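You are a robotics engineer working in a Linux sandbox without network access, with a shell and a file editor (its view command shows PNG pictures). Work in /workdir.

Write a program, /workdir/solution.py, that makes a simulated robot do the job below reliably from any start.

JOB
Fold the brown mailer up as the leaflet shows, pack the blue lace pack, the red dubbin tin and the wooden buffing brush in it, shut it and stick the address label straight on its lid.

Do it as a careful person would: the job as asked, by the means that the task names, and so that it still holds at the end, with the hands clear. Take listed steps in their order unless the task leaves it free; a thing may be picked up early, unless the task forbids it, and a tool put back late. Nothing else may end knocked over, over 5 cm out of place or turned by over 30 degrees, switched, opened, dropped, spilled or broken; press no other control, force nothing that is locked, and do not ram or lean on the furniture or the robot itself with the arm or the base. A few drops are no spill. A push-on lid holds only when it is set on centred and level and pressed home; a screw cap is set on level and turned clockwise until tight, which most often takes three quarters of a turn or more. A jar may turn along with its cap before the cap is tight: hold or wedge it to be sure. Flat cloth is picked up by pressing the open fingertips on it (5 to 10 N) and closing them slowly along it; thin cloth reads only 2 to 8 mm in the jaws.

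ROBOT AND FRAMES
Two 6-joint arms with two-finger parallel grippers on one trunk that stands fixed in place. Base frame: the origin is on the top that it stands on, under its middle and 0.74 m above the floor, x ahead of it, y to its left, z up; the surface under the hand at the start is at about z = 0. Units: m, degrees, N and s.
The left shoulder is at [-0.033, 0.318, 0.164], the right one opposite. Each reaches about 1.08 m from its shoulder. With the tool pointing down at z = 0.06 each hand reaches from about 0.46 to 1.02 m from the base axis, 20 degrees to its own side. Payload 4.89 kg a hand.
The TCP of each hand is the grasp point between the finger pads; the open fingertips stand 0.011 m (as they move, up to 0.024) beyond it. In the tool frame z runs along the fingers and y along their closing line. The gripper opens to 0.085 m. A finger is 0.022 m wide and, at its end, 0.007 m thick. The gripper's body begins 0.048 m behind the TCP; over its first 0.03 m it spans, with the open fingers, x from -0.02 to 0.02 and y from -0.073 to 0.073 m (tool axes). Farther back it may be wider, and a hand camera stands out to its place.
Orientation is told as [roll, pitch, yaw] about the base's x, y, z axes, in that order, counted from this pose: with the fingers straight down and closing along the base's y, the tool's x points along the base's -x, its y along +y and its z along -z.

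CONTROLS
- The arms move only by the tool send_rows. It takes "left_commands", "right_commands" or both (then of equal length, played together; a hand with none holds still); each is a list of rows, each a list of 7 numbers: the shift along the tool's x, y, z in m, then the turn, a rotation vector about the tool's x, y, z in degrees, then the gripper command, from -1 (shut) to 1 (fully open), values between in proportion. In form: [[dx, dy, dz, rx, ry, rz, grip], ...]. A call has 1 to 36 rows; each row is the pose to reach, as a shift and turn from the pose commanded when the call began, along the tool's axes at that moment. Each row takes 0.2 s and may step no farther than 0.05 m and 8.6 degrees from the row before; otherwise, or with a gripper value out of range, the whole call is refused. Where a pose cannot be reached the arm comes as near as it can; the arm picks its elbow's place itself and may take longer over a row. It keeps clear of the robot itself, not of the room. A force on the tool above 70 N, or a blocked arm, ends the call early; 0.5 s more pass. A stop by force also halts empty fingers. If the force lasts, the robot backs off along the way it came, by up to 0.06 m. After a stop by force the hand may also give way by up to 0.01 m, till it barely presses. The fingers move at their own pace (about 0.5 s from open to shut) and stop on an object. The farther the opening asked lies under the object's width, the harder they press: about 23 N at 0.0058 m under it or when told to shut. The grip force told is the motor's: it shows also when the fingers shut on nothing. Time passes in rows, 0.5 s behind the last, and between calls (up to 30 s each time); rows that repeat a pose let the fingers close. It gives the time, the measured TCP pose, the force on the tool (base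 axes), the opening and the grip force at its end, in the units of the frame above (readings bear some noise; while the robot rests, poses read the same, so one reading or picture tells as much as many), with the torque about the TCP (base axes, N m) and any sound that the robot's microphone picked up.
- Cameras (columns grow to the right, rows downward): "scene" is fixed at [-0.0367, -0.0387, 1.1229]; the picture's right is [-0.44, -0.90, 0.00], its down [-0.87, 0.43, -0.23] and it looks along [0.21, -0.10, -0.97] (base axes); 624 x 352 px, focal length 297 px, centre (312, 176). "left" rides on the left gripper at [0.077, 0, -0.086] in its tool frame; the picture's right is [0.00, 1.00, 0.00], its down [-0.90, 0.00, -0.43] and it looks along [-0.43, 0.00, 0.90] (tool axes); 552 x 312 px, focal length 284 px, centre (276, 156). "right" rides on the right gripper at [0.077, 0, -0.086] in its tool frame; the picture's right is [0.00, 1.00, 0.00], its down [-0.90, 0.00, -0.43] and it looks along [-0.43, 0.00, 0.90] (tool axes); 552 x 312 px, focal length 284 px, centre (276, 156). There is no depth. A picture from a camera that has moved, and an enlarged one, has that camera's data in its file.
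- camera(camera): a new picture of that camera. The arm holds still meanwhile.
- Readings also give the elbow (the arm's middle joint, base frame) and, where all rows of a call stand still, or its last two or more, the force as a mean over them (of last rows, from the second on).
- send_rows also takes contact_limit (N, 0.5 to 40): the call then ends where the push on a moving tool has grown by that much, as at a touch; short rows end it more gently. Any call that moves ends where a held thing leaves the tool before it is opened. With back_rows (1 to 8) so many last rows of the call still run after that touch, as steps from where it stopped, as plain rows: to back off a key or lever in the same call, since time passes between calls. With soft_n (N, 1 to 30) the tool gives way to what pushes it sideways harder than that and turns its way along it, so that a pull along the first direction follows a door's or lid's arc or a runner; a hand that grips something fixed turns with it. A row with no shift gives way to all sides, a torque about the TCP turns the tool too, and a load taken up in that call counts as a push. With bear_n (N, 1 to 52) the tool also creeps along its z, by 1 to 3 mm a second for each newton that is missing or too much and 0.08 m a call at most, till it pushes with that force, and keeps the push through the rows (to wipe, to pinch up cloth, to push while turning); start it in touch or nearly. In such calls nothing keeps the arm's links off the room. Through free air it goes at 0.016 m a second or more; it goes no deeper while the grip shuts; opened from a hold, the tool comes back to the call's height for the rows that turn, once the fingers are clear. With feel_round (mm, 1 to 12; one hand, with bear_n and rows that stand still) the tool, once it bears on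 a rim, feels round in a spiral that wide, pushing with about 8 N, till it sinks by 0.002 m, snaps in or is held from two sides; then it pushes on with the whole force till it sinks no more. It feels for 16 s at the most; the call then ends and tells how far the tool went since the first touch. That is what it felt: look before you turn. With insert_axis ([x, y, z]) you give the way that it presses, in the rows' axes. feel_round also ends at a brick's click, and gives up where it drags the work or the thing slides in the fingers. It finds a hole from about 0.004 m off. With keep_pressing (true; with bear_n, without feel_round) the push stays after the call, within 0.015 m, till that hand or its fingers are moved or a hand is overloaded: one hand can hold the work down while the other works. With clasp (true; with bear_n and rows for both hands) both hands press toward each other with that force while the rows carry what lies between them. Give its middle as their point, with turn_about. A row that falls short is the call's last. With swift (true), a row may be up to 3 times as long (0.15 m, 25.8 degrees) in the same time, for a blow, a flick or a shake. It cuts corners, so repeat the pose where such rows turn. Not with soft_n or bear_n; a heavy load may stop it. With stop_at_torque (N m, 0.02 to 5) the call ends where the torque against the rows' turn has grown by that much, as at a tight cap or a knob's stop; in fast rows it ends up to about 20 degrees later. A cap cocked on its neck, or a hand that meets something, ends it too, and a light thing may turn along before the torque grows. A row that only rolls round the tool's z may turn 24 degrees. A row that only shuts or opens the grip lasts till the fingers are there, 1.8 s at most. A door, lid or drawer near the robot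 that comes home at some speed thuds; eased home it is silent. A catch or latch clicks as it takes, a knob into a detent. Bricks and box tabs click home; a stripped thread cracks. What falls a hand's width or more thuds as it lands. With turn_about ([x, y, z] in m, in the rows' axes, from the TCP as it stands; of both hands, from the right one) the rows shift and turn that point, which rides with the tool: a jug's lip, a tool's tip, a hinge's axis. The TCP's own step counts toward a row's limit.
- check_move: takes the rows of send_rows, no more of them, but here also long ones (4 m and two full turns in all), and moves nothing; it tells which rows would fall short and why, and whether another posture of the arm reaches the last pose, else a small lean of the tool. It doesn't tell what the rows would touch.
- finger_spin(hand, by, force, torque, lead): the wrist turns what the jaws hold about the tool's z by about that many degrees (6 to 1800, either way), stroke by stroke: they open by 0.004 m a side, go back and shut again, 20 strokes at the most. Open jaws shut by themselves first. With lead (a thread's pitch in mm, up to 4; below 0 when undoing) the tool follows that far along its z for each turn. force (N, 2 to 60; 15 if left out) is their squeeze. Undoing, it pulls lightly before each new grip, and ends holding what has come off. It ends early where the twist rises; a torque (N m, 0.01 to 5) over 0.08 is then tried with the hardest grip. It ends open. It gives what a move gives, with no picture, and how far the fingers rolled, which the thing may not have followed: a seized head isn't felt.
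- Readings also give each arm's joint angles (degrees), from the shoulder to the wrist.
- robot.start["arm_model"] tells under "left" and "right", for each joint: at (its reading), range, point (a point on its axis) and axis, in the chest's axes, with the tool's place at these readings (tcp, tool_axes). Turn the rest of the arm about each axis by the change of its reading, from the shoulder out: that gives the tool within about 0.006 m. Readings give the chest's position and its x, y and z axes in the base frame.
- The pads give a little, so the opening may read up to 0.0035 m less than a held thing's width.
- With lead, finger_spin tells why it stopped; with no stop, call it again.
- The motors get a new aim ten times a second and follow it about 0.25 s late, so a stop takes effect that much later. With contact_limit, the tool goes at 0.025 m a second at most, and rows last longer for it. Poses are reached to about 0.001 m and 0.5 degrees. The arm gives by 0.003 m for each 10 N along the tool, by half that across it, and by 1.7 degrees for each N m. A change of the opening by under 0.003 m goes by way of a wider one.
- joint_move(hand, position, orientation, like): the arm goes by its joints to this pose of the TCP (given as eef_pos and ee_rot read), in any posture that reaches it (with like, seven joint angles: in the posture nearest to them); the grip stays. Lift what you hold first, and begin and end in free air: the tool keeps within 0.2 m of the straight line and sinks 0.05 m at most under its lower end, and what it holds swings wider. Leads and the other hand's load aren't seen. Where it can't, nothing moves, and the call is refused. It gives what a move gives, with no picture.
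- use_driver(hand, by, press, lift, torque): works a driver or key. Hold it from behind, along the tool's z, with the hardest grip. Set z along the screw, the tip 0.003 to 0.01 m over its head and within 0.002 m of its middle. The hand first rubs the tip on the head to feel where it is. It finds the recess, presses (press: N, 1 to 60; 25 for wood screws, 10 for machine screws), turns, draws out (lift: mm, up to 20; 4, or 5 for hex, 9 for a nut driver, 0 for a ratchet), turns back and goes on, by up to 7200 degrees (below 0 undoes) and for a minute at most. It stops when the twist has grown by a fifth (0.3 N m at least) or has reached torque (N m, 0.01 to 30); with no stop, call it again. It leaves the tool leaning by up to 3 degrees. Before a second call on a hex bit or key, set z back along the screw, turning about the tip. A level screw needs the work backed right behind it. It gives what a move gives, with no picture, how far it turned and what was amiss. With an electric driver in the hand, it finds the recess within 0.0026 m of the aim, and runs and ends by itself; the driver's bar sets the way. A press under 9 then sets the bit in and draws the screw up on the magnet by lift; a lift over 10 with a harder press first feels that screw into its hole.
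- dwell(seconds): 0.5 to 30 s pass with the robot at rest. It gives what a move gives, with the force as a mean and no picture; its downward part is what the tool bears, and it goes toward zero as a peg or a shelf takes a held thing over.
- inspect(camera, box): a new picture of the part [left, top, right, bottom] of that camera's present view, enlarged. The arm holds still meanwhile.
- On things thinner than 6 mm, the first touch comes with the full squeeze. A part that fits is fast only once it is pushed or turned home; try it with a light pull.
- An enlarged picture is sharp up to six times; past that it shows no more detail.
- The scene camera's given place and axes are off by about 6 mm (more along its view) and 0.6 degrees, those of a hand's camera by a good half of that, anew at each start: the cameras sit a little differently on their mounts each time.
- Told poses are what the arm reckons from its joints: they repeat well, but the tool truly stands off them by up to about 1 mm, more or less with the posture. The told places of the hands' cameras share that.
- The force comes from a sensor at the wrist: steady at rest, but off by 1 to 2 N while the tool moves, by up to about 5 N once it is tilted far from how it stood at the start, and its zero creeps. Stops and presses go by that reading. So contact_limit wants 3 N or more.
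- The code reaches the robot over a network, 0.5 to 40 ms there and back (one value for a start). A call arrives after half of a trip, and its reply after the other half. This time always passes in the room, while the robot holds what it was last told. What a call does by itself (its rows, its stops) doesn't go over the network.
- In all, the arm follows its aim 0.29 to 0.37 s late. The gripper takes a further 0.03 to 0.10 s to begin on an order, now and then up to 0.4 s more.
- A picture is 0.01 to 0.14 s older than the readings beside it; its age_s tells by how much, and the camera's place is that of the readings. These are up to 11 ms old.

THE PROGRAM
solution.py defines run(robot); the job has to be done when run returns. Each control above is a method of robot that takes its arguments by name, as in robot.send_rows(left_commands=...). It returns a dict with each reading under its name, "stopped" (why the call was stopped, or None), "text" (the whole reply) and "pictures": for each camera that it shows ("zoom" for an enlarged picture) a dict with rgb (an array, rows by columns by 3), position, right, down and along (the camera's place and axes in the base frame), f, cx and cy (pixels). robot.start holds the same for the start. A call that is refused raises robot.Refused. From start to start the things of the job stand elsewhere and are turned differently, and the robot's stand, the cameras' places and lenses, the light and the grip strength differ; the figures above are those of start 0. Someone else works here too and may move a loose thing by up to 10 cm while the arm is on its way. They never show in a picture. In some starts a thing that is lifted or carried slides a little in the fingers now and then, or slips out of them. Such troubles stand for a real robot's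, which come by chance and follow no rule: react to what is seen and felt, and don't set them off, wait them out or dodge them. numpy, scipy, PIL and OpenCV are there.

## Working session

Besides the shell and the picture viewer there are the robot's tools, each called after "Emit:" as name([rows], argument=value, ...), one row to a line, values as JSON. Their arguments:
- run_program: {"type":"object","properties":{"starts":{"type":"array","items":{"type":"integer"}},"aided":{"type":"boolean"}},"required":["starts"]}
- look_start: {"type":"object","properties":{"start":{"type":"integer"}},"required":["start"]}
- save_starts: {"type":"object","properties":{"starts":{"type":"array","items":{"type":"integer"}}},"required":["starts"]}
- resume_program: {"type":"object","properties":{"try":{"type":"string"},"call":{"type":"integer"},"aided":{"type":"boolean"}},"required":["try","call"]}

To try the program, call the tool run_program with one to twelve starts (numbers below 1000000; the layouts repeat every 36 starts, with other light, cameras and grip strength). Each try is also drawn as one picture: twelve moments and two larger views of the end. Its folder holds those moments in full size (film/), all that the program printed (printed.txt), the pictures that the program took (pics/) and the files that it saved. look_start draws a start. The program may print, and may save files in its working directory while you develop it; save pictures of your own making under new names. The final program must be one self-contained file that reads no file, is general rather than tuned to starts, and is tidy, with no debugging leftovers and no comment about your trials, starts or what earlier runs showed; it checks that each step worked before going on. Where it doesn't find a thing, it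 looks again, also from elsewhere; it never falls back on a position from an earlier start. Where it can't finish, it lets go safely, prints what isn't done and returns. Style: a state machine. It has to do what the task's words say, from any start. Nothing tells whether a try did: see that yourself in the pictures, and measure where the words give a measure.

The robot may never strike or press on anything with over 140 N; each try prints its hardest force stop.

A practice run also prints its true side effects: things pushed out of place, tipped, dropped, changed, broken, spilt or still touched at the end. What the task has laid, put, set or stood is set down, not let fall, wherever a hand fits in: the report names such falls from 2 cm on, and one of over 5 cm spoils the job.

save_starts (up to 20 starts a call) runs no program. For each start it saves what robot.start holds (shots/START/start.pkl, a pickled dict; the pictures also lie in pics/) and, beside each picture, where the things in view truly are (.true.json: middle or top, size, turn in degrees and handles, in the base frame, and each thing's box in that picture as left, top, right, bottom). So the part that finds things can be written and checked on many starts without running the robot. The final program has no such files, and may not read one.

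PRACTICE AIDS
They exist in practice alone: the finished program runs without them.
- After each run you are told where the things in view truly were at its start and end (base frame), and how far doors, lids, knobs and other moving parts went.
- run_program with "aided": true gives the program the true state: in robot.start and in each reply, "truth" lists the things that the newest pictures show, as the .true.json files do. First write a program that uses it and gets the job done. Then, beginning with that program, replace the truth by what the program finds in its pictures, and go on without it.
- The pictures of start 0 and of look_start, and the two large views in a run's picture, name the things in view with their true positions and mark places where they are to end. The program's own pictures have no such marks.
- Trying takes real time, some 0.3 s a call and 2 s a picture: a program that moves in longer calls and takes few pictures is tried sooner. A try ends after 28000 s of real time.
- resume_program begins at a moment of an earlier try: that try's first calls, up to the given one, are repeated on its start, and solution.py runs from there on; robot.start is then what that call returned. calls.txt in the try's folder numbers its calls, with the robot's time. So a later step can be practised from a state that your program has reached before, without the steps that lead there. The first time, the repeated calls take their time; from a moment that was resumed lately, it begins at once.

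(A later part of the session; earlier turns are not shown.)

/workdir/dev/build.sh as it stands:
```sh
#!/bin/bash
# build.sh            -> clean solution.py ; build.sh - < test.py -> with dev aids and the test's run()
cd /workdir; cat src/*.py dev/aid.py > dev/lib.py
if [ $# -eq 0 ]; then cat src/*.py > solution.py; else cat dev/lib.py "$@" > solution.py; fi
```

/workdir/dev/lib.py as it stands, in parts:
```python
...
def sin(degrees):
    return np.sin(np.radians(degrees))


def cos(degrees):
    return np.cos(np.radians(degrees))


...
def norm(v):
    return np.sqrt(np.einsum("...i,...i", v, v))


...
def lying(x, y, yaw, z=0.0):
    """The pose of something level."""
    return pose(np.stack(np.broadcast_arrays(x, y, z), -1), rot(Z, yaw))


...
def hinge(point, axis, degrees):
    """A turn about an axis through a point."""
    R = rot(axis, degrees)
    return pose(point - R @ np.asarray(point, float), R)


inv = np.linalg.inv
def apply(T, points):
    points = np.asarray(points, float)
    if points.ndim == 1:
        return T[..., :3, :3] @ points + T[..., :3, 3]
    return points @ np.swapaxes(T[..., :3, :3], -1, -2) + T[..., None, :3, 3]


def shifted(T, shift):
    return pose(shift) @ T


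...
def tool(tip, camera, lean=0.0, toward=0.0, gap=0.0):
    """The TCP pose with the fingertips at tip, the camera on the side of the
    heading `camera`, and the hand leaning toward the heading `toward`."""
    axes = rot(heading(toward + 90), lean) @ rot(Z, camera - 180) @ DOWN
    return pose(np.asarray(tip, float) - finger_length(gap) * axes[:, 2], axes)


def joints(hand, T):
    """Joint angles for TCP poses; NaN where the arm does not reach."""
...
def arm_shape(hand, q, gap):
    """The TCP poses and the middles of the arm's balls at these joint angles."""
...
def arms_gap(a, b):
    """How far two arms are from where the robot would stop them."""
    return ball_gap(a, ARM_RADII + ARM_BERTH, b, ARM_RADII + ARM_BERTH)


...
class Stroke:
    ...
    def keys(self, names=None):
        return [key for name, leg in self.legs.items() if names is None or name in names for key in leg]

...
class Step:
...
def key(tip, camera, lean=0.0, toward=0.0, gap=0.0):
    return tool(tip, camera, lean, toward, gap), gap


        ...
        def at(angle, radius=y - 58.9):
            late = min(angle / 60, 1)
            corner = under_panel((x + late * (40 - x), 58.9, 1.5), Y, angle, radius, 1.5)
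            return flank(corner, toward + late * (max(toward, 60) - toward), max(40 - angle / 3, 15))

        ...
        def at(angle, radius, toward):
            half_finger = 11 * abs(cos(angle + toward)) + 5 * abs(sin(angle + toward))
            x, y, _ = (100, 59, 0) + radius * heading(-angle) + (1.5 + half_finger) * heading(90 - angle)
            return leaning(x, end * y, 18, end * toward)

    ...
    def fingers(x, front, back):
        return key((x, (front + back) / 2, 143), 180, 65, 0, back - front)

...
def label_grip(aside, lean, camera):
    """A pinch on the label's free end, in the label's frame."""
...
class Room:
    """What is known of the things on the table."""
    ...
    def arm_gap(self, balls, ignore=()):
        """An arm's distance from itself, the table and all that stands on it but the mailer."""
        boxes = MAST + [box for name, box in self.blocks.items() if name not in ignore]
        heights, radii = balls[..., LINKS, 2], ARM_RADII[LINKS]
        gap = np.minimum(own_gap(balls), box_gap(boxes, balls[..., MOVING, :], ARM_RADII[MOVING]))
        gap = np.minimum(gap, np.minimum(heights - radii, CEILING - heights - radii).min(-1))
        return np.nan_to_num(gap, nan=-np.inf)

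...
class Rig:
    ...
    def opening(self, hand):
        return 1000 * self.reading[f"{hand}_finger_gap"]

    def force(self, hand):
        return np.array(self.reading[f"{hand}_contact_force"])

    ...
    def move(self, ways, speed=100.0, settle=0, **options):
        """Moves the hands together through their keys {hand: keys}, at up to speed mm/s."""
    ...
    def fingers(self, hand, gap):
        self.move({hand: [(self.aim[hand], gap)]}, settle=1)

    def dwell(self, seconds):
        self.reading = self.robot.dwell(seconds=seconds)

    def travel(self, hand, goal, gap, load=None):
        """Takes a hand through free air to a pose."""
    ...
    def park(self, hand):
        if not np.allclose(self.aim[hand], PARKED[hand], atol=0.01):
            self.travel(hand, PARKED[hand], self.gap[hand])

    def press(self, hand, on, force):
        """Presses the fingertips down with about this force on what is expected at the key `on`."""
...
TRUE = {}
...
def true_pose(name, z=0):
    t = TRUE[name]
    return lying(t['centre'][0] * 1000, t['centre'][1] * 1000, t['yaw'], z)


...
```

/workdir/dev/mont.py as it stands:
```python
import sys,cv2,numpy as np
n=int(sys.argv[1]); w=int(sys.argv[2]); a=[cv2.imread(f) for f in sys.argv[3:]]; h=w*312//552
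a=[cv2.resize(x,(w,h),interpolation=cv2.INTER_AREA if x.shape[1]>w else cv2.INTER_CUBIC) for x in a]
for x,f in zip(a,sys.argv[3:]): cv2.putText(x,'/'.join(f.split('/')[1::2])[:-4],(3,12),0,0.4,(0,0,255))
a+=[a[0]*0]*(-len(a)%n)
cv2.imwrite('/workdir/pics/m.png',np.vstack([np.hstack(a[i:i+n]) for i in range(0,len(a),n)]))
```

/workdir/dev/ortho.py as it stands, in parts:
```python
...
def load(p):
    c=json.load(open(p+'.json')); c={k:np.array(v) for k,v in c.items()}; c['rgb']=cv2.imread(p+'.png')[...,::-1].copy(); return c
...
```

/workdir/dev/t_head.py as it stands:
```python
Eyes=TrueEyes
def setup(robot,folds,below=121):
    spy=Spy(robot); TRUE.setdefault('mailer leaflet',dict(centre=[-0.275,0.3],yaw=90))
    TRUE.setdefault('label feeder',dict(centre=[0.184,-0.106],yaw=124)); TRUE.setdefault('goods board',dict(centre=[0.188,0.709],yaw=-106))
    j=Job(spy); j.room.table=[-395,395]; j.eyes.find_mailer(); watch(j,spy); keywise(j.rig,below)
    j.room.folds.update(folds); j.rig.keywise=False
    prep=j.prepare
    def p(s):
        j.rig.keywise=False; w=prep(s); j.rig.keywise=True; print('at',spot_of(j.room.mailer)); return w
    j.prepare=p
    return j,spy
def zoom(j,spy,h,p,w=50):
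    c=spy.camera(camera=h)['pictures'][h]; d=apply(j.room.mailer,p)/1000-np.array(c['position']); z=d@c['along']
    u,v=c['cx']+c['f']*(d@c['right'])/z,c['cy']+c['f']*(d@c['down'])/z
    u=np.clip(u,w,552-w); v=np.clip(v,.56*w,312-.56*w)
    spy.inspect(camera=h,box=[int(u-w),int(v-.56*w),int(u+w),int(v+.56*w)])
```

Emit:
run_program(starts=[1], aided=true)

```text
start 1: the program ran to its end; ended at 16 s after 11 calls; force stops 0; side effects: kit label is still touched; picture: runs/053_start1/film.png
truly, at the start (base frame, m): brown mailer middle [0.246, 0.246, 0.002], turned 89.0 degrees; blue lace pack middle [0.102, 0.734, 0.018], turned -110.0 degrees; brown mailer inside top [0.242, 0.246, 0.003], turned 89.0 degrees; red dubbin tin middle [0.187, 0.704, 0.018], turned -114.0 degrees; wooden buffing brush middle [0.275, 0.684, 0.019], turned -103.0 degrees; address label middle [0.214, -0.086, 0.075], turned 124.0 degrees; brown mailer left front ear middle [0.34, 0.118, 0.002], turned to -0.0 degrees (shut 90.0, open 0.0); brown mailer left inner wall middle [0.242, 0.021, 0.002], turned to 0.0 degrees (shut 90.0, open 0.0); goods board middle [0.188, 0.709, 0.005], turned -106.0 degrees; brown mailer left wall top middle [0.243, 0.062, 0.002], turned to 0.0 degrees (shut 90.0, open 0.0); brown mailer left outer wall middle [0.244, 0.104, 0.002], turned to -0.0 degrees (shut 90.0, open 0.0); brown mailer front wall middle [0.344, 0.244, 0.002], turned to 0.0 degrees (shut 90.0, open 0.0); label feeder middle [0.184, -0.106, 0.038], turned 124.0 degrees; brown mailer left back ear middle [0.148, 0.121, 0.002], turned to 0.0 degrees (shut 90.0, open 0.0); brown mailer right front ear middle [0.345, 0.371, 0.002], turned to -0.0 degrees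 (shut 90.0, open 0.0); brown mailer right inner wall middle [0.25, 0.471, 0.002], turned to 0.0 degrees (shut 90.0, open 0.0)
truly, at the end (base frame, m): brown mailer middle [0.246, 0.246, 0.002], turned 89.0 degrees; blue lace pack middle [0.102, 0.734, 0.018], turned -110.0 degrees; red dubbin tin middle [0.187, 0.704, 0.018], turned -114.0 degrees; wooden buffing brush middle [0.275, 0.684, 0.019], turned -103.0 degrees; address label middle [0.214, -0.086, 0.081], turned 124.0 degrees; label feeder middle [0.184, -0.106, 0.038], turned 124.0 degrees; brown mailer left inner wall middle [0.242, 0.021, 0.002], turned to 0.0 degrees (shut 90.0, open 0.0); brown mailer left outer wall middle [0.244, 0.104, 0.002], turned to -0.0 degrees (shut 90.0, open 0.0); brown mailer left front ear middle [0.34, 0.118, 0.002], turned to -0.0 degrees (shut 90.0, open 0.0); brown mailer left back ear middle [0.148, 0.121, 0.002], turned to 0.0 degrees (shut 90.0, open 0.0); brown mailer front wall middle [0.344, 0.244, 0.002], turned to 0.0 degrees (shut 90.0, open 0.0); brown mailer left lid wing middle [0.051, 0.129, 0.002], turned to 0.0 degrees (shut 90.0, open 0.0); brown mailer back wall middle [0.149, 0.248, 0.002], turned to -0.0 degrees (shut 90.0, open 0.0); brown mailer lid middle [0.053, 0.25, 0.002], turned to -0.0 degrees (shut 90.0, open 0.0); brown mailer right front ear middle [0.345, 0.371, 0.002], turned to -0.0 degrees (shut 90.0, open 0.0); brown mailer right outer wall middle [0.249, 0.388, 0.002], turned to -0.0 degrees (shut 90.0, open 0.0)
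truly, parts that move: brown mailer left front ear turns from 90 (shut) to 0 (open) degrees: -0 at the start, -0 to -0 on the way, -0 at the end; brown mailer left inner wall turns from 90 (shut) to 0 (open) degrees: 0 at the start, 0 to 0 on the way, 0 at the end; brown mailer left wall top turns from 90 (shut) to 0 (open) degrees: 0 at the start, 0 to 0 on the way, 0 at the end; brown mailer left outer wall turns from 90 (shut) to 0 (open) degrees: -0 at the start, -0 to -0 on the way, -0 at the end; brown mailer front wall turns from 90 (shut) to 0 (open) degrees: 0 at the start, 0 to 0 on the way, 0 at the end; brown mailer left back ear turns from 90 (shut) to 0 (open) degrees: 0 at the start, 0 to 0 on the way, 0 at the end; brown mailer right front ear turns from 90 (shut) to 0 (open) degrees: -0 at the start, -0 to -0 on the way, -0 at the end; brown mailer right inner wall turns from 90 (shut) to 0 (open) degrees: 0 at the start, 0 to 0 on the way, 0 at the end
{'name': 'address label', 'centre': [0.214, -0.086, 0.075], 'size': [0.1, 0.092, 0.0], 'yaw': 124.0, 'tilt': 0, 'foot_top_z': [0.074, 0.076]} {'name': 'label feeder', 'centre': [0.184, -0.106, 0.038], 'size': [0.12, 0.118, 0.075], 'yaw': 124.0, 'tilt': 0, 'foot_top_z': [0.0, 0.075]}
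5 [ -0.1 -32.3   2.6] [ 1.7 -0.9  8.3] g0.8 [-0. -0.  2.] 0 [0.074, 0.08] fd [  0.2  36.1 -37. ] 0
7 [  0.2 -31.2   6.2] [ 1.8 -3.6  2.5] g0.8 [-0. -0.  5.] 0 [0.074, 0.087] fd [  0.2  36.1 -37. ] 0
9 [ -0.1 -32.1   5.9] [ 12.8 -27.2 -18.6] g5.2 [-0. -0.  6.] 0 [0.074, 0.088] fd [  0.2  36.1 -37. ] 0
```

```bash
cd /workdir && ls runs/053_start1/pics && cat runs/053_start1/calls.txt | cut -c1-200 && python dev/mont.py 2 700 runs/053_start1/pics/*.png
```

```text
000_left.json
000_left.png
000_right.json
000_right.png
000_scene.json
000_scene.png
008_right.json
008_right.png
010_right.json
010_right.png
012_right.json
012_right.png
013_left.json
013_left.png
1 2.7 s send_rows
2 6.7 s send_rows
3 10.2 s send_rows
4 12.0 s send_rows
5 13.4 s send_rows
6 13.5 s camera
7 14.7 s send_rows
8 14.8 s camera
9 16.2 s send_rows
10 16.2 s camera
11 16.2 s camera
```

View /workdir/pics/m.png

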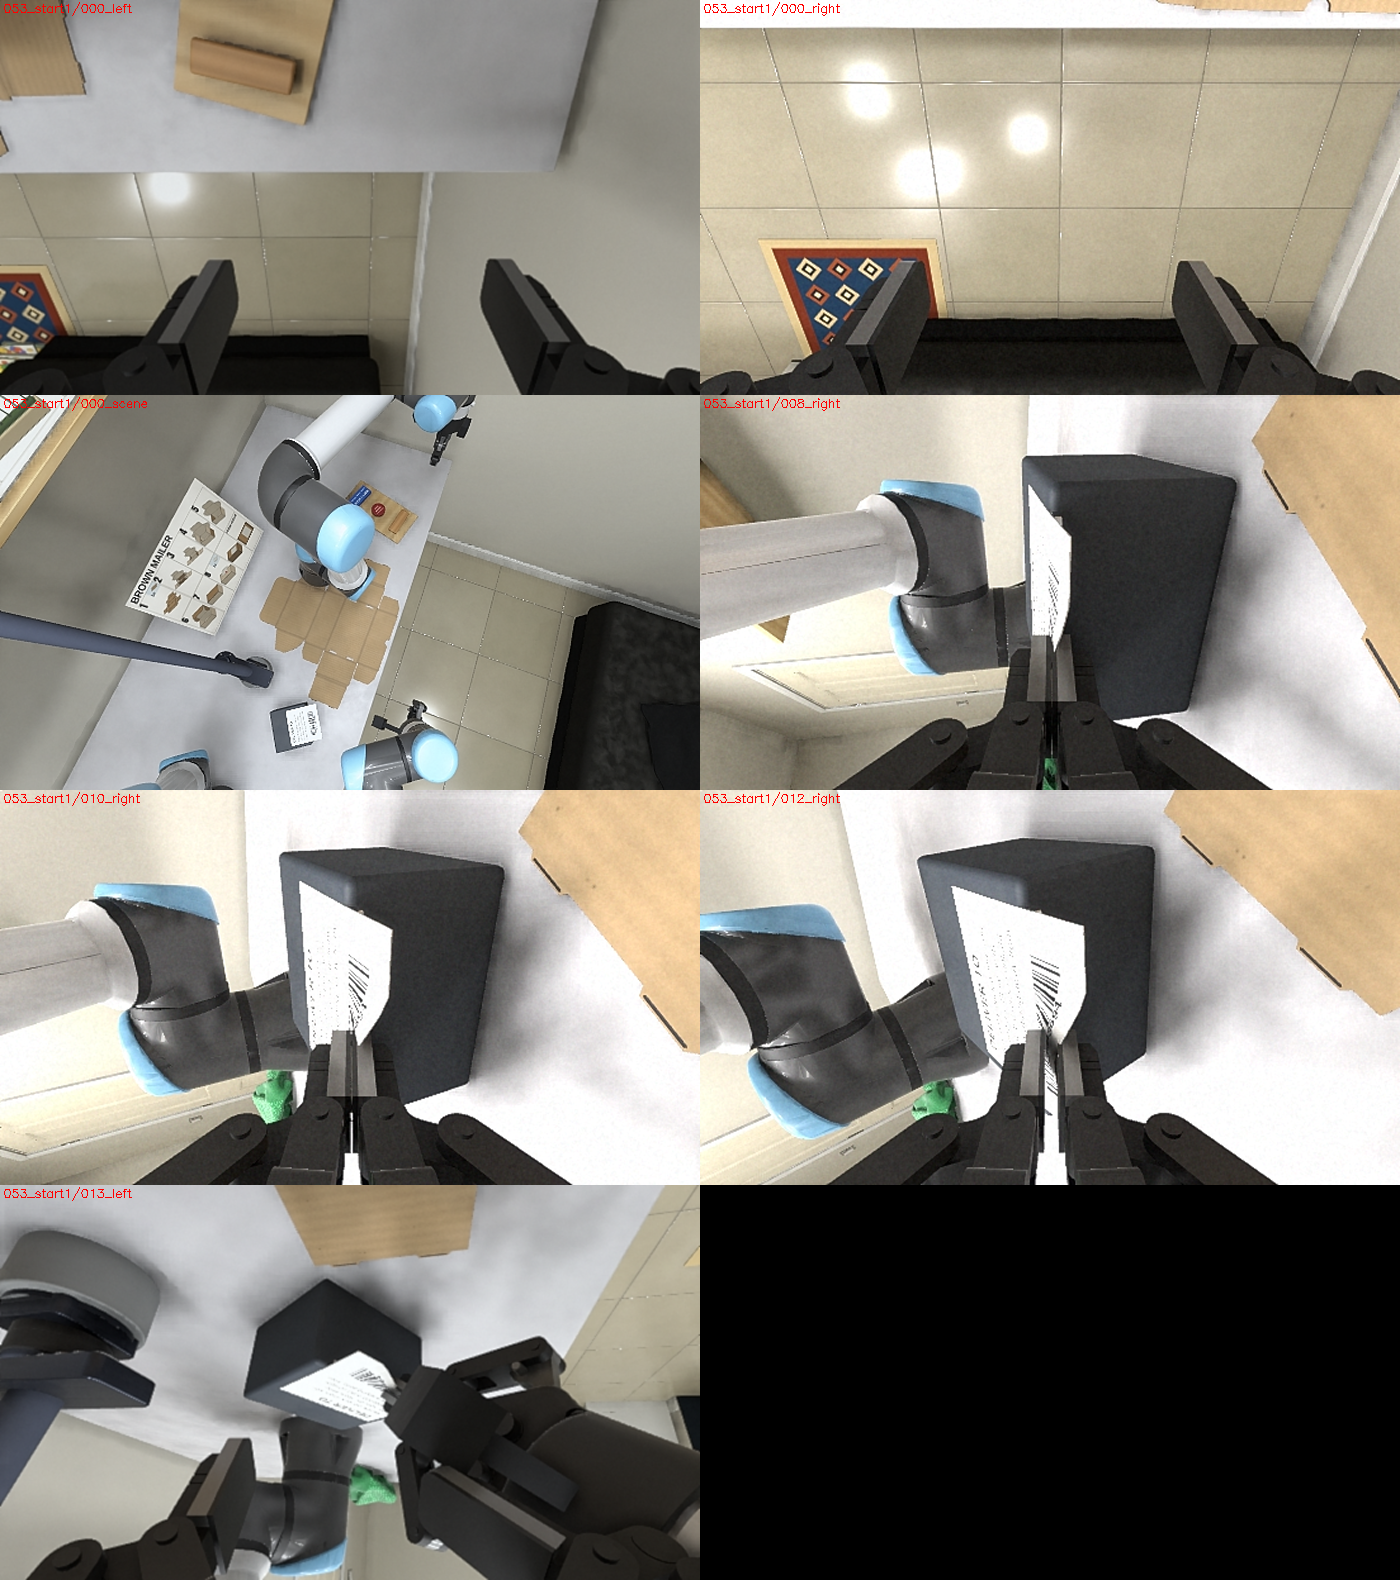

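```bash
cd /workdir && cat > dev/t_label.py <<'EOF'
def label_setup(robot):
    j,spy=setup(robot,{},below=1); rig=j.rig; spy.log=None
    L=true_pose('address label',75.3)
    pl=lambda ks:[(L@T,g) for T,g in ks]
    def tell(pic=False,tag=''):
        t=TRUE['address label']; f=TRUE['label feeder']
        print(spy.calls,tag,apply(inv(L)@rig.at('right'),(0,0,24.2)),rig.force('right')@L[:3,:3],'g%.1f'%rig.opening('right'),apply(inv(L),1000*np.array(t['centre'])),t['tilt'],t['foot_top_z'],'fd',apply(inv(L),1000*np.array(f['centre']))[1:],f.get('tilt'),rig.heard)
        if pic: spy.camera(camera='right')
    return j,spy,rig,L,pl,tell
EOF
dev/build.sh dev/t_head.py dev/t_label.py - <<'EOF'
def run(robot):
    j,spy,rig,L,pl,tell=label_setup(robot)
    cam=90
    if np.isnan(joints('right',L@label_grip(0,80,90).keys()[0][0])).any(): cam=-90
    def tile(a,b=0):
        h=np.array([0,15.3,0])+30.7*np.array([0,-cos(b),sin(b)])
        return key(h+15*np.array([0,-cos(a),sin(a)]),270+cam,90-a,270)
    rig.park('left')
    T=tile(8)[0]
    come=[(shifted(T,(0,-45,15)),30),(shifted(T,(0,-25,0)),30),(T,30)]
    rig.travel('right',*pl(come)[0])
    rig.move({'right':pl(come[1:])},60); tell(); rig.fingers('right',0); tell()
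    for a,b in ((30,0),(60,0),(85,0),(85,3),(85,6),(85,10),(85,15),(85,22),(85,30),(85,45),(85,60)):
        rig.move({'right':pl([tile(a,b)])},30,settle=2); tell(b in (0,10,30,60),(a,b))
        if norm(rig.force('right'))>30: break
EOF
```

```text
(no output)
```

Emit:
run_program(starts=[1], aided=true)

```text
start 1: the program ran to its end; ended at 25 s after 21 calls; force stops 0; side effects: kit label is still touched; picture: runs/054_start1/film.png
truly, at the start (base frame, m): brown mailer middle [0.246, 0.246, 0.002], turned 89.0 degrees; blue lace pack middle [0.102, 0.734, 0.018], turned -110.0 degrees; brown mailer inside top [0.242, 0.246, 0.003], turned 89.0 degrees; red dubbin tin middle [0.187, 0.704, 0.018], turned -114.0 degrees; wooden buffing brush middle [0.275, 0.684, 0.019], turned -103.0 degrees; address label middle [0.214, -0.086, 0.075], turned 124.0 degrees; brown mailer left front ear middle [0.34, 0.118, 0.002], turned to -0.0 degrees (shut 90.0, open 0.0); brown mailer left inner wall middle [0.242, 0.021, 0.002], turned to 0.0 degrees (shut 90.0, open 0.0); goods board middle [0.188, 0.709, 0.005], turned -106.0 degrees; brown mailer left wall top middle [0.243, 0.062, 0.002], turned to 0.0 degrees (shut 90.0, open 0.0); brown mailer left outer wall middle [0.244, 0.104, 0.002], turned to -0.0 degrees (shut 90.0, open 0.0); brown mailer front wall middle [0.344, 0.244, 0.002], turned to 0.0 degrees (shut 90.0, open 0.0); label feeder middle [0.184, -0.106, 0.038], turned 124.0 degrees; brown mailer left back ear middle [0.148, 0.121, 0.002], turned to 0.0 degrees (shut 90.0, open 0.0); brown mailer right front ear middle [0.345, 0.371, 0.002], turned to -0.0 degrees (shut 90.0, open 0.0); brown mailer right inner wall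 middle [0.25, 0.471, 0.002], turned to 0.0 degrees (shut 90.0, open 0.0)
truly, at the end (base frame, m): brown mailer middle [0.246, 0.246, 0.002], turned 89.0 degrees; blue lace pack middle [0.102, 0.734, 0.018], turned -110.0 degrees; brown mailer inside top [0.242, 0.246, 0.003], turned 89.0 degrees; red dubbin tin middle [0.187, 0.704, 0.018], turned -114.0 degrees; wooden buffing brush middle [0.275, 0.684, 0.019], turned -103.0 degrees; address label middle [0.2, -0.095, 0.108], turned 124.0 degrees; label feeder middle [0.178, -0.11, 0.051], turned 124.0 degrees; brown mailer left inner wall middle [0.242, 0.021, 0.002], turned to 0.0 degrees (shut 90.0, open 0.0); brown mailer left wall top middle [0.243, 0.062, 0.002], turned to 0.0 degrees (shut 90.0, open 0.0); brown mailer left outer wall middle [0.244, 0.104, 0.002], turned to -0.0 degrees (shut 90.0, open 0.0); brown mailer left back ear middle [0.148, 0.121, 0.002], turned to 0.0 degrees (shut 90.0, open 0.0); brown mailer left front ear middle [0.34, 0.118, 0.002], turned to -0.0 degrees (shut 90.0, open 0.0); brown mailer left lid wing middle [0.051, 0.129, 0.002], turned to 0.0 degrees (shut 90.0, open 0.0); brown mailer back wall middle [0.149, 0.248, 0.002], turned to -0.0 degrees (shut 90.0, open 0.0); brown mailer front wall middle [0.344, 0.244, 0.002], turned to 0.0 degrees (shut 90.0, open 0.0); brown mailer right front ear middle [0.345, 0.371, 0.002], turned to -0.0 degrees (shut 90.0, open 0.0)
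truly, parts that move: brown mailer left front ear turns from 90 (shut) to 0 (open) degrees: -0 at the start, -0 to -0 on the way, -0 at the end; brown mailer left inner wall turns from 90 (shut) to 0 (open) degrees: 0 at the start, 0 to 0 on the way, 0 at the end; brown mailer left wall top turns from 90 (shut) to 0 (open) degrees: 0 at the start, 0 to 0 on the way, 0 at the end; brown mailer left outer wall turns from 90 (shut) to 0 (open) degrees: -0 at the start, -0 to -0 on the way, -0 at the end; brown mailer front wall turns from 90 (shut) to 0 (open) degrees: 0 at the start, 0 to 0 on the way, 0 at the end; brown mailer left back ear turns from 90 (shut) to 0 (open) degrees: 0 at the start, 0 to 0 on the way, 0 at the end; brown mailer right front ear turns from 90 (shut) to 0 (open) degrees: -0 at the start, -0 to -0 on the way, -0 at the end; brown mailer right inner wall turns from 90 (shut) to 0 (open) degrees: 0 at the start, 0 to 0 on the way, 0 at the end
3  [ -0.3 -30.1   2.1] [ 2.  -1.2 -0.4] g30.4 [-0.  -0.  -0.3] 0 [0.074, 0.076] fd [ 36.1 -37.3] 0 
4  [ -0.4 -30.1   2.2] [ 1.  -1.7  0.3] g0.4 [-0.  -0.   1.7] 0 [0.074, 0.08] fd [ 36.1 -37.3] 0 
5 (30, 0) [ -0.3 -28.4   7.3] [ 0.9 -0.5 -2.2] g0.4 [-0.  -0.   7.7] 0 [0.074, 0.091] fd [ 36.1 -37.3] 0 
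7 (60, 0) [ -0.4 -22.7  13. ] [ 0.7 -1.7 -4.2] g0.4 [-0.  -0.  12.7] 0 [0.074, 0.103] fd [ 36.1 -37.3] 0 
9 (85, 0) [ -0.4 -17.   14.8] [ 0.2 -1.9 -3.5] g0.4 [-0.  -0.  14.7] 0 [0.074, 0.106] fd [ 36.1 -37.3] 0 
11 (85, 3) [ -0.4 -17.   14.8] [ 0.  -1.6 -6.9] g0.4 [-0.  -0.  14.7] 0 [0.074, 0.106] fd [ 36.1 -37.3] 0 
12 (85, 6) [ -0.4 -16.7  15.2] [ 0.5 -2.  -9.8] g0.4 [-0.  -0.  15.7] 0 [0.075, 0.107] fd [ 36.9 -37.3] 0 
13 (85, 10) [ -0.2 -15.6  17. ] [  1.1   0.1 -11.4] g0.4 [-0.3  1.4 16.7] 1 [0.076, 0.108] fd [ 37.4 -36.3] 1 
15 (85, 15) [ -0.  -14.6  19.2] [  0.6   2.1 -13.1] g0.4 [ 0.3  2.2 18.7] 2 [0.077, 0.11] fd [ 38.3 -35.3] 2 
16 (85, 22) [  0.  -12.5  22. ] [  0.6   3.6 -14.2] g0.4 [ 0.   3.6 20.7] 3 [0.078, 0.113] fd [ 38.8 -34.3] 3 
17 (85, 30) [ -0.3 -10.4  30. ] [  0.6   3.9 -16. ] g0.4 [-0.5  6.4 25.7] 8 [0.081, 0.12] fd [ 38.8 -30.3] 8 
19 (85, 45) [-0.2 -5.7 35.5] [  0.5   4.4 -15.8] g0.4 [ 0.1 10.8 29.7] 11 [0.083, 0.126] fd [ 40.2 -27.3] 11 
20 (85, 60) [ 0.5 -0.2 41.8] [  0.3   2.4 -14.3] g0.4 [ 0.4 16.6 32.7] 14 [0.085, 0.132] fd [ 43.3 -24.3] 14
```

```bash
cd /workdir && dev/build.sh dev/t_head.py dev/t_label.py - <<'EOF'
def run(robot):
    j,spy,rig,L,pl,tell=label_setup(robot)
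    cam=90
    if np.isnan(joints('right',L@label_grip(0,80,90).keys()[0][0])).any(): cam=-90
    def tile(a,b=0):
        h=np.array([0,15.3,0])+30.7*np.array([0,-cos(b),sin(b)])
        return key(h+15*np.array([0,-cos(a),sin(a)]),270+cam,90-a,270)
    rig.park('left')
    T=tile(8)[0]
    come=[(shifted(T,(0,-45,15)),30),(shifted(T,(0,-25,0)),30),(T,30)]
    rig.travel('right',*pl(come)[0])
    rig.move({'right':pl(come[1:])},60); tell(); rig.fingers('right',0); tell()
    for d in (1,2,3,4,5,7,10,15):
        rig.move({'right':pl([(shifted(T,(0,-d,0)),0)])},30,settle=2); tell(d==15,d)
        if norm(rig.force('right'))>30: break
    rig.dwell(3); tell()
    for d in (2,4,8,15):
        rig.move({'right':pl([(shifted(T,(0,-15,d)),0)])},30,settle=2); tell(d==15,d)
    rig.dwell(6); tell()
    print(rig.reading['text'][-600:])
EOF
```

```text
(no output)
```

Emit:
run_program(starts=[1], aided=true)

```text
start 1: the program ran to its end; ended at 35 s after 20 calls; force stops 0; side effects: kit label is still touched; picture: runs/055_start1/film.png
truly, at the start (base frame, m): brown mailer middle [0.246, 0.246, 0.002], turned 89.0 degrees; blue lace pack middle [0.102, 0.734, 0.018], turned -110.0 degrees; brown mailer inside top [0.242, 0.246, 0.003], turned 89.0 degrees; red dubbin tin middle [0.187, 0.704, 0.018], turned -114.0 degrees; wooden buffing brush middle [0.275, 0.684, 0.019], turned -103.0 degrees; address label middle [0.214, -0.086, 0.075], turned 124.0 degrees; brown mailer left front ear middle [0.34, 0.118, 0.002], turned to -0.0 degrees (shut 90.0, open 0.0); brown mailer left inner wall middle [0.242, 0.021, 0.002], turned to 0.0 degrees (shut 90.0, open 0.0); goods board middle [0.188, 0.709, 0.005], turned -106.0 degrees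; brown mailer left wall top middle [0.243, 0.062, 0.002], turned to 0.0 degrees (shut 90.0, open 0.0); brown mailer left outer wall middle [0.244, 0.104, 0.002], turned to -0.0 degrees (shut 90.0, open 0.0); brown mailer front wall middle [0.344, 0.244, 0.002], turned to 0.0 degrees (shut 90.0, open 0.0); label feeder middle [0.184, -0.106, 0.038], turned 124.0 degrees; brown mailer left back ear middle [0.148, 0.121, 0.002], turned to 0.0 degrees (shut 90.0, open 0.0); brown mailer right front ear middle [0.345, 0.371, 0.002], turned to -0.0 degrees (shut 90.0, open 0.0); brown mailer right inner wall middle [0.25, 0.471, 0.002], turned to 0.0 degrees (shut 90.0, open 0.0)
truly, at the end (base frame, m): brown mailer middle [0.246, 0.246, 0.002], turned 89.0 degrees; blue lace pack middle [0.102, 0.734, 0.018], turned -110.0 degrees; brown mailer inside top [0.242, 0.246, 0.003], turned 89.0 degrees; red dubbin tin middle [0.187, 0.704, 0.018], turned -114.0 degrees; wooden buffing brush middle [0.275, 0.684, 0.019], turned -103.0 degrees; address label middle [0.226, -0.078, 0.085], turned 122.0 degrees; label feeder middle [0.196, -0.097, 0.04], turned 122.0 degrees; brown mailer left inner wall middle [0.242, 0.021, 0.002], turned to 0.0 degrees (shut 90.0, open 0.0); brown mailer left wall top middle [0.243, 0.062, 0.002], turned to 0.0 degrees (shut 90.0, open 0.0); brown mailer left outer wall middle [0.244, 0.104, 0.002], turned to -0.0 degrees (shut 90.0, open 0.0); brown mailer left front ear middle [0.34, 0.118, 0.002], turned to -0.0 degrees (shut 90.0, open 0.0); brown mailer left back ear middle [0.148, 0.121, 0.002], turned to 0.0 degrees (shut 90.0, open 0.0); brown mailer left lid wing middle [0.051, 0.129, 0.002], turned to 0.0 degrees (shut 90.0, open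 0.0); brown mailer front wall middle [0.344, 0.244, 0.002], turned to 0.0 degrees (shut 90.0, open 0.0); brown mailer back wall middle [0.149, 0.248, 0.002], turned to -0.0 degrees (shut 90.0, open 0.0); brown mailer lid middle [0.053, 0.25, 0.002], turned to -0.0 degrees (shut 90.0, open 0.0)
truly, parts that move: brown mailer left front ear turns from 90 (shut) to 0 (open) degrees: -0 at the start, -0 to -0 on the way, -0 at the end; brown mailer left inner wall turns from 90 (shut) to 0 (open) degrees: 0 at the start, 0 to 0 on the way, 0 at the end; brown mailer left wall top turns from 90 (shut) to 0 (open) degrees: 0 at the start, 0 to 0 on the way, 0 at the end; brown mailer left outer wall turns from 90 (shut) to 0 (open) degrees: -0 at the start, -0 to -0 on the way, -0 at the end; brown mailer front wall turns from 90 (shut) to 0 (open) degrees: 0 at the start, 0 to 0 on the way, 0 at the end; brown mailer left back ear turns from 90 (shut) to 0 (open) degrees: 0 at the start, 0 to 0 on the way, 0 at the end; brown mailer right front ear turns from 90 (shut) to 0 (open) degrees: -0 at the start, -0 to -0 on the way, -0 at the end; brown mailer right inner wall turns from 90 (shut) to 0 (open) degrees: 0 at the start, 0 to 0 on the way, 0 at the end
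3  [  0.4 -30.8   2. ] [ 1.5 -0.9 -0.3] g30.4 [-0.  -0.  -0.3] 0 [0.074, 0.076] fd [ 36.1 -37.3] 0 
4  [  0.4 -30.9   2.2] [ 1.4 -0.4  0.4] g0.4 [-0.  -0.   1.7] 0 [0.074, 0.08] fd [ 36.1 -37.3] 0 
5 1 [  0.4 -30.9   2.2] [2.5 1.4 0.1] g0.4 [-0.  -0.   1.7] 0 [0.074, 0.08] fd [ 36.1 -37.3] 0 
6 2 [  0.4 -30.9   2.2] [2.6 1.2 0.2] g0.4 [-0.  -0.   1.7] 0 [0.074, 0.08] fd [ 36.1 -37.3] 0 
7 3 [  0.5 -31.    2.2] [ 3.7  4.2 -0.4] g0.4 [-0.  -0.   1.7] 0 [0.074, 0.08] fd [ 36.1 -37.3] 0 
8 4 [  0.5 -31.    2.1] [ 4.   7.1 -0.4] g0.4 [-0.  -0.   1.7] 0 [0.074, 0.08] fd [ 36.1 -37.3] 0 
9 5 [  0.6 -31.    2.2] [ 5.4  9.8 -0.2] g0.4 [-0.  -0.   1.7] 0 [0.074, 0.08] fd [ 36.1 -37.3] 0 
10 7 [  0.7 -31.4   2.2] [ 3.2 14.2 -0.5] g0.4 [-0.6 -0.8  1.7] 0 [0.074, 0.08] fd [ 36.1 -37.3] 0 
11 10 [  0.3 -34.2   2.2] [ 3.4 14.6 -0.4] g0.4 [-0.  -3.6  1.7] 0 [0.074, 0.08] fd [ 33.3 -37.3] 0 
12 15 [  0.4 -41.    2. ] [ 2.7 10.4  0.8] g0.4 [  0.5 -10.    1.7] 0 [0.074, 0.08] fd [ 26.9 -37.3] 0 
14  [  0.6 -41.3   2.1] [3.7 9.8 0.7] g0.4 [  0.5 -10.    1.7] 0 [0.074, 0.08] fd [ 26.9 -37.3] 0 
15 2 [  0.3 -41.8   2.5] [ 4.   9.1 -4.1] g0.4 [ -0.1 -10.8   1.7] 0 [0.074, 0.08] fd [ 26.9 -37.3] 0 
16 4 [  0.1 -43.5   3.3] [ 3.1  4.9 -8.7] g0.8 [  0.2 -12.2   2.7] 0 [0.074, 0.081] fd [ 24.7 -37.3] 0 
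17 8 [ -0.3 -44.    6.2] [  1.8   3.5 -12.9] g2.4 [ -0.3 -13.    4.7] 0 [0.074, 0.085] fd [ 23.3 -37.3] 0 
18 15 [ -0.4 -44.5  13.3] [  1.5   3.8 -14.7] g3.6 [ -0.1 -14.4   9.7] 2 [0.077, 0.092] fd [ 21.1 -36.3] 2 
20  [ -0.8 -44.9  13.5] [  0.2   2.4 -13.7] g3.6 [ -0.1 -14.4   9.7] 2 [0.077, 0.093] fd [ 21.1 -35.3] 2 
finger_gap: 0.0853
left_grip_force: 0.0
left_joint angles: [-20.1, -21.6, 0.0, 101.8, 80.2, 90.0, -20.2]
left_elbow: [-0.0841, 0.3598, 0.5591]
right_eef_pos: [0.2715, -0.0482, 0.0925]
right_ee_rot: [-81.1, -0.2, -56.1]
right_contact_force: [-2.1, -1.2, -13.7]
right_mean force: [-3.02, -0.78, -13.89]
right_wrist_torque: [0.02, -0.47, 0.04]
right_finger_gap: 0.0036
right_grip_force: 22.1
right_joint angles: [39.1, 45.8, 0.0, 80.3, 45.1, 84.9, 91.1]
right_elbow: [0.292, -0.222, 0.4601]
chest position: [-0.0001, 0.0001, 0.1639]
chest axes: [[1.0, 0.0, -0.0001], [0.0, 1.0, 0.0], [0.0001, 0.0, 1.0]]
```

```bash
cd /workdir
python - <<'EOF'
import pickle
s=pickle.load(open('shots/1/start.pkl','rb')); print(s['pictures']['scene']['f'], s['pictures']['scene']['position'])
EOF
cat >> dev/t_label.py <<'EOF'
def fits(hand,L,make):
    for cam in (90,-90):
        ks=make(cam)
        if np.isfinite(joints(hand,np.array([L@T for T,_ in ks]))).all(): return cam
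EOF
cd dev && python - <<'EOF'
from lib import *
L=lying(214,-86,124,75.3)
room=Room()
for lean,tw in ((0,0),(15,90),(20,0),(25,45)):
  for cam in (0,90,180,270):
    T=L@tool((0,72,0),cam,lean,tw,60); q=joints('left',T)
    if np.isfinite(q).all():
        b=arm_shape('left',q,60)[1]
        for c in (90,-90):
            qr=joints('right',L@tool((0,-28,8),270+c,55,270))
            if np.isfinite(qr).all(): print(lean,tw,cam,c,room.arm_gap(b),arms_gap(b,arm_shape('right',qr,0)[1]))
EOF
```

```text
282.8 [0.2974 0.0908 1.1084]
0 0 0 90 58.84314727783203 32.569946
0 0 0 -90 58.84314727783203 32.569946
0 0 90 90 49.125511169433594 32.569946
0 0 90 -90 49.125511169433594 32.569946
0 0 180 90 77.97393035888672 32.569946
0 0 180 -90 77.97393035888672 32.569946
0 0 270 90 49.125511169433594 26.287766
0 0 270 -90 49.125511169433594 26.287766
15 90 0 90 49.94117736816406 -16.593468
15 90 0 -90 49.94117736816406 -16.593468
15 90 90 90 49.29583740234375 -16.593468
15 90 90 -90 49.29583740234375 -16.593468
15 90 180 90 49.94117736816406 -16.593468
15 90 180 -90 49.94117736816406 -16.593468
15 90 270 90 49.29583740234375 -16.593468
15 90 270 -90 49.29583740234375 -16.593468
20 0 0 90 15.90695571899414 37.653137
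20 0 0 -90 15.90695571899414 37.653137
20 0 90 90 24.534591674804688 58.457153
20 0 90 -90 24.534591674804688 58.457153
20 0 180 90 35.13532257080078 37.653137
20 0 180 -90 35.13532257080078 37.653137
20 0 270 90 24.534591674804688 32.61767
20 0 270 -90 24.534591674804688 32.61767
25 45 0 90 -10.600059509277344 37.08922
25 45 0 -90 -10.600059509277344 37.08922
25 45 90 90 -10.600059509277344 37.08922
25 45 90 -90 -10.600059509277344 37.08922
25 45 180 90 -10.600059509277344 37.08922
25 45 180 -90 -10.600059509277344 37.08922
25 45 270 90 -10.600059509277344 37.08922
25 45 270 -90 -10.600059509277344 37.08922
```

```bash
cd /workdir && dev/build.sh dev/t_head.py dev/t_label.py - <<'EOF'
def run(robot):
    j,spy,rig,L,pl,tell=label_setup(robot)
    corner=abs(robot.start['pictures']['scene']['f']-282.8)<0.01
    cam=fits('right',L,lambda c:label_grip(0,80,c).keys())
    x=-39 if corner else 0
    def tile(a,b=0,r=0):
        h=np.array([x,15.3,0])+30.7*np.array([0,-cos(b),sin(b)])
        return hinge((-16.7,0,0),Y,r)@tool(h+15*np.array([0,-cos(a),sin(a)]),270+cam,90-a,270),0.0
    rig.travel('left',L@tool((0,72,25),180,0,0,60),60); rig.move({'left':pl([key((0,72,5),180,gap=60)])}); rig.press('left',pl([key((0,72,0),180,gap=60)])[0],35)
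    T=tile(8)[0]
    come=[(shifted(T,(0,-45,15)),30),(shifted(T,(0,-25,0)),30),(T,30)]
    rig.travel('right',*pl(come)[0])
    rig.move({'right':pl(come[1:])},60); tell(); rig.fingers('right',0); tell()
    seq=[(15,0,r) for r in (0,4,8,12,16,20,25,30)] if corner else [(35,b,0) for b in (0,4,8,12,16,20,25,30,35)]
    for k in seq:
        rig.move({'right':pl([tile(*k)])},30,settle=2); tell(k in seq[2::3],k)
        if norm(rig.force('right'))>45: break
    rig.dwell(4); tell(True); spy.camera(camera='left')
EOF
```

```text
(no output)
```

Emit:
run_program(starts=[1,37], aided=true)

```text
start 1: the program crashed; ended at 17 s after 6 calls; force stops 0; side effects: kit label feed is still touched; kit label is still touched; pressed on the robot itself with the arm or base; picture: runs/056_start1/film.png
truly, at the start (base frame, m): brown mailer middle [0.246, 0.246, 0.002], turned 89.0 degrees; blue lace pack middle [0.102, 0.734, 0.018], turned -110.0 degrees; brown mailer inside top [0.242, 0.246, 0.003], turned 89.0 degrees; red dubbin tin middle [0.187, 0.704, 0.018], turned -114.0 degrees; wooden buffing brush middle [0.275, 0.684, 0.019], turned -103.0 degrees; address label middle [0.214, -0.086, 0.075], turned 124.0 degrees; brown mailer left front ear middle [0.34, 0.118, 0.002], turned to -0.0 degrees (shut 90.0, open 0.0); brown mailer left inner wall middle [0.242, 0.021, 0.002], turned to 0.0 degrees (shut 90.0, open 0.0); goods board middle [0.188, 0.709, 0.005], turned -106.0 degrees; brown mailer left wall top middle [0.243, 0.062, 0.002], turned to 0.0 degrees (shut 90.0, open 0.0); brown mailer left outer wall middle [0.244, 0.104, 0.002], turned to -0.0 degrees (shut 90.0, open 0.0); brown mailer front wall middle [0.344,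 0.244, 0.002], turned to 0.0 degrees (shut 90.0, open 0.0); label feeder middle [0.184, -0.106, 0.038], turned 124.0 degrees; brown mailer left back ear middle [0.148, 0.121, 0.002], turned to 0.0 degrees (shut 90.0, open 0.0); brown mailer right front ear middle [0.345, 0.371, 0.002], turned to -0.0 degrees (shut 90.0, open 0.0); brown mailer right inner wall middle [0.25, 0.471, 0.002], turned to 0.0 degrees (shut 90.0, open 0.0)
truly, at the end (base frame, m): brown mailer middle [0.246, 0.246, 0.002], turned 89.0 degrees; blue lace pack middle [0.102, 0.734, 0.018], turned -110.0 degrees; brown mailer inside top [0.242, 0.246, 0.003], turned 89.0 degrees; red dubbin tin middle [0.187, 0.704, 0.018], turned -114.0 degrees; wooden buffing brush middle [0.275, 0.684, 0.019], turned -103.0 degrees; address label middle [0.214, -0.086, 0.075], turned 123.0 degrees; label feeder middle [0.183, -0.106, 0.038], turned 123.0 degrees; brown mailer left inner wall middle [0.242, 0.021, 0.002], turned to 0.0 degrees (shut 90.0, open 0.0); brown mailer left wall top middle [0.243, 0.062, 0.002], turned to 0.0 degrees (shut 90.0, open 0.0); brown mailer left front ear middle [0.34, 0.118, 0.002], turned to -0.0 degrees (shut 90.0, open 0.0); brown mailer left outer wall middle [0.244, 0.104, 0.002], turned to -0.0 degrees (shut 90.0, open 0.0); brown mailer left lid wing middle [0.051, 0.129, 0.002], turned to 0.0 degrees (shut 90.0, open 0.0); brown mailer front wall middle [0.344, 0.244, 0.002], turned to 0.0 degrees (shut 90.0, open 0.0); brown mailer back wall middle [0.149, 0.248, 0.002], turned to -0.0 degrees (shut 90.0, open 0.0); brown mailer lid middle [0.053, 0.25, 0.002], turned to -0.0 degrees (shut 90.0, open 0.0); brown mailer right front ear middle [0.345, 0.371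, 0.002], turned to -0.0 degrees (shut 90.0, open 0.0)
truly, parts that move: brown mailer left front ear turns from 90 (shut) to 0 (open) degrees: -0 at the start, -0 to -0 on the way, -0 at the end; brown mailer left inner wall turns from 90 (shut) to 0 (open) degrees: 0 at the start, 0 to 0 on the way, 0 at the end; brown mailer left wall top turns from 90 (shut) to 0 (open) degrees: 0 at the start, 0 to 0 on the way, 0 at the end; brown mailer left outer wall turns from 90 (shut) to 0 (open) degrees: -0 at the start, -0 to -0 on the way, -0 at the end; brown mailer front wall turns from 90 (shut) to 0 (open) degrees: 0 at the start, 0 to 0 on the way, 0 at the end; brown mailer left back ear turns from 90 (shut) to 0 (open) degrees: 0 at the start, 0 to 0 on the way, 0 at the end; brown mailer right front ear turns from 90 (shut) to 0 (open) degrees: -0 at the start, -0 to -0 on the way, -0 at the end; brown mailer right inner wall turns from 90 (shut) to 0 (open) degrees: 0 at the start, 0 to 0 on the way, 0 at the end
Traceback (most recent call last):
  File "solution.py", line 1265, in run
    rig.travel('right',*pl(come)[0])
    ~~~~~~~~~~^^^^^^^^^^^^^^^^^^^^^^
  File "solution.py", line 939, in travel
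    self.move({hand: [(poses[k], gap) for k in kept[1:]] + [(goal, gap)]}, 240)
    ~~~~~~~~~^^^^^^^^^^^^^^^^^^^^^^^^^^^^^^^^^^^^^^^^^^^^^^^^^^^^^^^^^^^^^^^^^^
  File "solution.py", line 1221, in each
    if speed >= below or not rig.keywise: return move(ways, speed, **kw)
                                                 ~~~~^^^^^^^^^^^^^^^^^^^
  File "solution.py", line 914, in move
    return self.send({hand: keys[1:] + keys[-1:] * settle for hand, keys in rows.items()}, **options)
           ~~~~~~~~~^^^^^^^^^^^^^^^^^^^^^^^^^^^^^^^^^^^^^^^^^^^^^^^^^^^^^^^^^^^^^^^^^^^^^^^^^^^^^^^^^
  File "solution.py", line 884, in send
    raise Trouble(f"the arm stopped: {stopped}")
<run_path>.Trouble: the arm stopped: stopped in row 14 (right hand): the arm was blocked (upper arm on the other arm); the commanded pose is now the measured one

start 37: the program crashed; ended at 16 s after 6 calls; force stops 0; side effects: kit label feed is still touched; kit label is still touched; picture: runs/056_start37/film.png
truly, at the start (base frame, m): brown mailer middle [0.246, 0.246, 0.002], turned 89.0 degrees; blue lace pack middle [0.102, 0.734, 0.018], turned -110.0 degrees; brown mailer inside top [0.242, 0.246, 0.003], turned 89.0 degrees; red dubbin tin middle [0.187, 0.704, 0.018], turned -114.0 degrees; wooden buffing brush middle [0.275, 0.684, 0.019], turned -103.0 degrees; address label middle [0.214, -0.086, 0.075], turned 124.0 degrees; brown mailer right front ear middle [0.345, 0.371, 0.002], turned to -0.0 degrees (shut 90.0, open 0.0); brown mailer right inner wall middle [0.25, 0.471, 0.002], turned to 0.0 degrees (shut 90.0, open 0.0); brown mailer right wall top middle [0.249, 0.43, 0.002], turned to 0.0 degrees (shut 90.0, open 0.0); brown mailer right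 outer wall middle [0.249, 0.388, 0.002], turned to -0.0 degrees (shut 90.0, open 0.0); brown mailer left front ear middle [0.34, 0.118, 0.002], turned to -0.0 degrees (shut 90.0, open 0.0); brown mailer front wall middle [0.343, 0.245, 0.002], turned to 0.0 degrees (shut 90.0, open 0.0); brown mailer left inner wall middle [0.242, 0.021, 0.002], turned to 0.0 degrees (shut 90.0, open 0.0); brown mailer left wall top middle [0.243, 0.062, 0.002], turned to 0.0 degrees (shut 90.0, open 0.0); brown mailer left outer wall middle [0.244, 0.104, 0.002], turned to -0.0 degrees (shut 90.0, open 0.0); brown mailer right back ear middle [0.152, 0.374, 0.002], turned to 0.0 degrees (shut 90.0, open 0.0)
truly, at the end (base frame, m): brown mailer middle [0.246, 0.246, 0.002], turned 89.0 degrees; wooden buffing brush middle [0.275, 0.684, 0.019], turned -103.0 degrees; address label middle [0.214, -0.086, 0.075], turned 124.0 degrees; label feeder middle [0.184, -0.106, 0.038], turned 124.0 degrees; brown mailer left inner wall middle [0.242, 0.021, 0.002], turned to 0.0 degrees (shut 90.0, open 0.0); brown mailer left wall top middle [0.243, 0.062, 0.002], turned to 0.0 degrees (shut 90.0, open 0.0); brown mailer left front ear middle [0.34, 0.118, 0.002], turned to -0.0 degrees (shut 90.0, open 0.0); brown mailer left outer wall middle [0.244, 0.104, 0.002], turned to -0.0 degrees (shut 90.0, open 0.0); brown mailer left back ear middle [0.148, 0.121, 0.002], turned to 0.0 degrees (shut 90.0, open 0.0); brown mailer left lid wing middle [0.051, 0.129, 0.002], turned to 0.0 degrees (shut 90.0, open 0.0); brown mailer front wall middle [0.343, 0.245, 0.002], turned to 0.0 degrees (shut 90.0, open 0.0); brown mailer back wall middle [0.149, 0.248, 0.002], turned to -0.0 degrees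 (shut 90.0, open 0.0); brown mailer lid middle [0.053, 0.25, 0.002], turned to -0.0 degrees (shut 90.0, open 0.0); brown mailer right front ear middle [0.345, 0.371, 0.002], turned to -0.0 degrees (shut 90.0, open 0.0); brown mailer right outer wall middle [0.249, 0.388, 0.002], turned to -0.0 degrees (shut 90.0, open 0.0); brown mailer tuck flap middle [-0.039, 0.251, 0.002], turned to -0.0 degrees (shut 90.0, open 0.0)
truly, parts that move: brown mailer right front ear turns from 90 (shut) to 0 (open) degrees: -0 at the start, -0 to -0 on the way, -0 at the end; brown mailer right inner wall turns from 90 (shut) to 0 (open) degrees: 0 at the start, 0 to 0 on the way, 0 at the end; brown mailer right wall top turns from 90 (shut) to 0 (open) degrees: 0 at the start, 0 to 0 on the way, 0 at the end; brown mailer right outer wall turns from 90 (shut) to 0 (open) degrees: -0 at the start, -0 to -0 on the way, -0 at the end; brown mailer left front ear turns from 90 (shut) to 0 (open) degrees: -0 at the start, -0 to -0 on the way, -0 at the end; brown mailer front wall turns from 90 (shut) to 0 (open) degrees: 0 at the start, 0 to 0 on the way, 0 at the end; brown mailer left inner wall turns from 90 (shut) to 0 (open) degrees: 0 at the start, 0 to 0 on the way, 0 at the end; brown mailer left wall top turns from 90 (shut) to 0 (open) degrees: 0 at the start, 0 to 0 on the way, 0 at the end
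Traceback (most recent call last):
  File "solution.py", line 1265, in run
    rig.travel('right',*pl(come)[0])
    ~~~~~~~~~~^^^^^^^^^^^^^^^^^^^^^^
  File "solution.py", line 939, in travel
    self.move({hand: [(poses[k], gap) for k in kept[1:]] + [(goal, gap)]}, 240)
    ~~~~~~~~~^^^^^^^^^^^^^^^^^^^^^^^^^^^^^^^^^^^^^^^^^^^^^^^^^^^^^^^^^^^^^^^^^^
  File "solution.py", line 1221, in each
    if speed >= below or not rig.keywise: return move(ways, speed, **kw)
                                                 ~~~~^^^^^^^^^^^^^^^^^^^
  File "solution.py", line 914, in move
    return self.send({hand: keys[1:] + keys[-1:] * settle for hand, keys in rows.items()}, **options)
           ~~~~~~~~~^^^^^^^^^^^^^^^^^^^^^^^^^^^^^^^^^^^^^^^^^^^^^^^^^^^^^^^^^^^^^^^^^^^^^^^^^^^^^^^^^
  File "solution.py", line 884, in send
    raise Trouble(f"the arm stopped: {stopped}")
<run_path>.Trouble: the arm stopped: stopped in row 13 (right hand): the arm was blocked (upper arm on the other arm); the commanded pose is now the measured one
```

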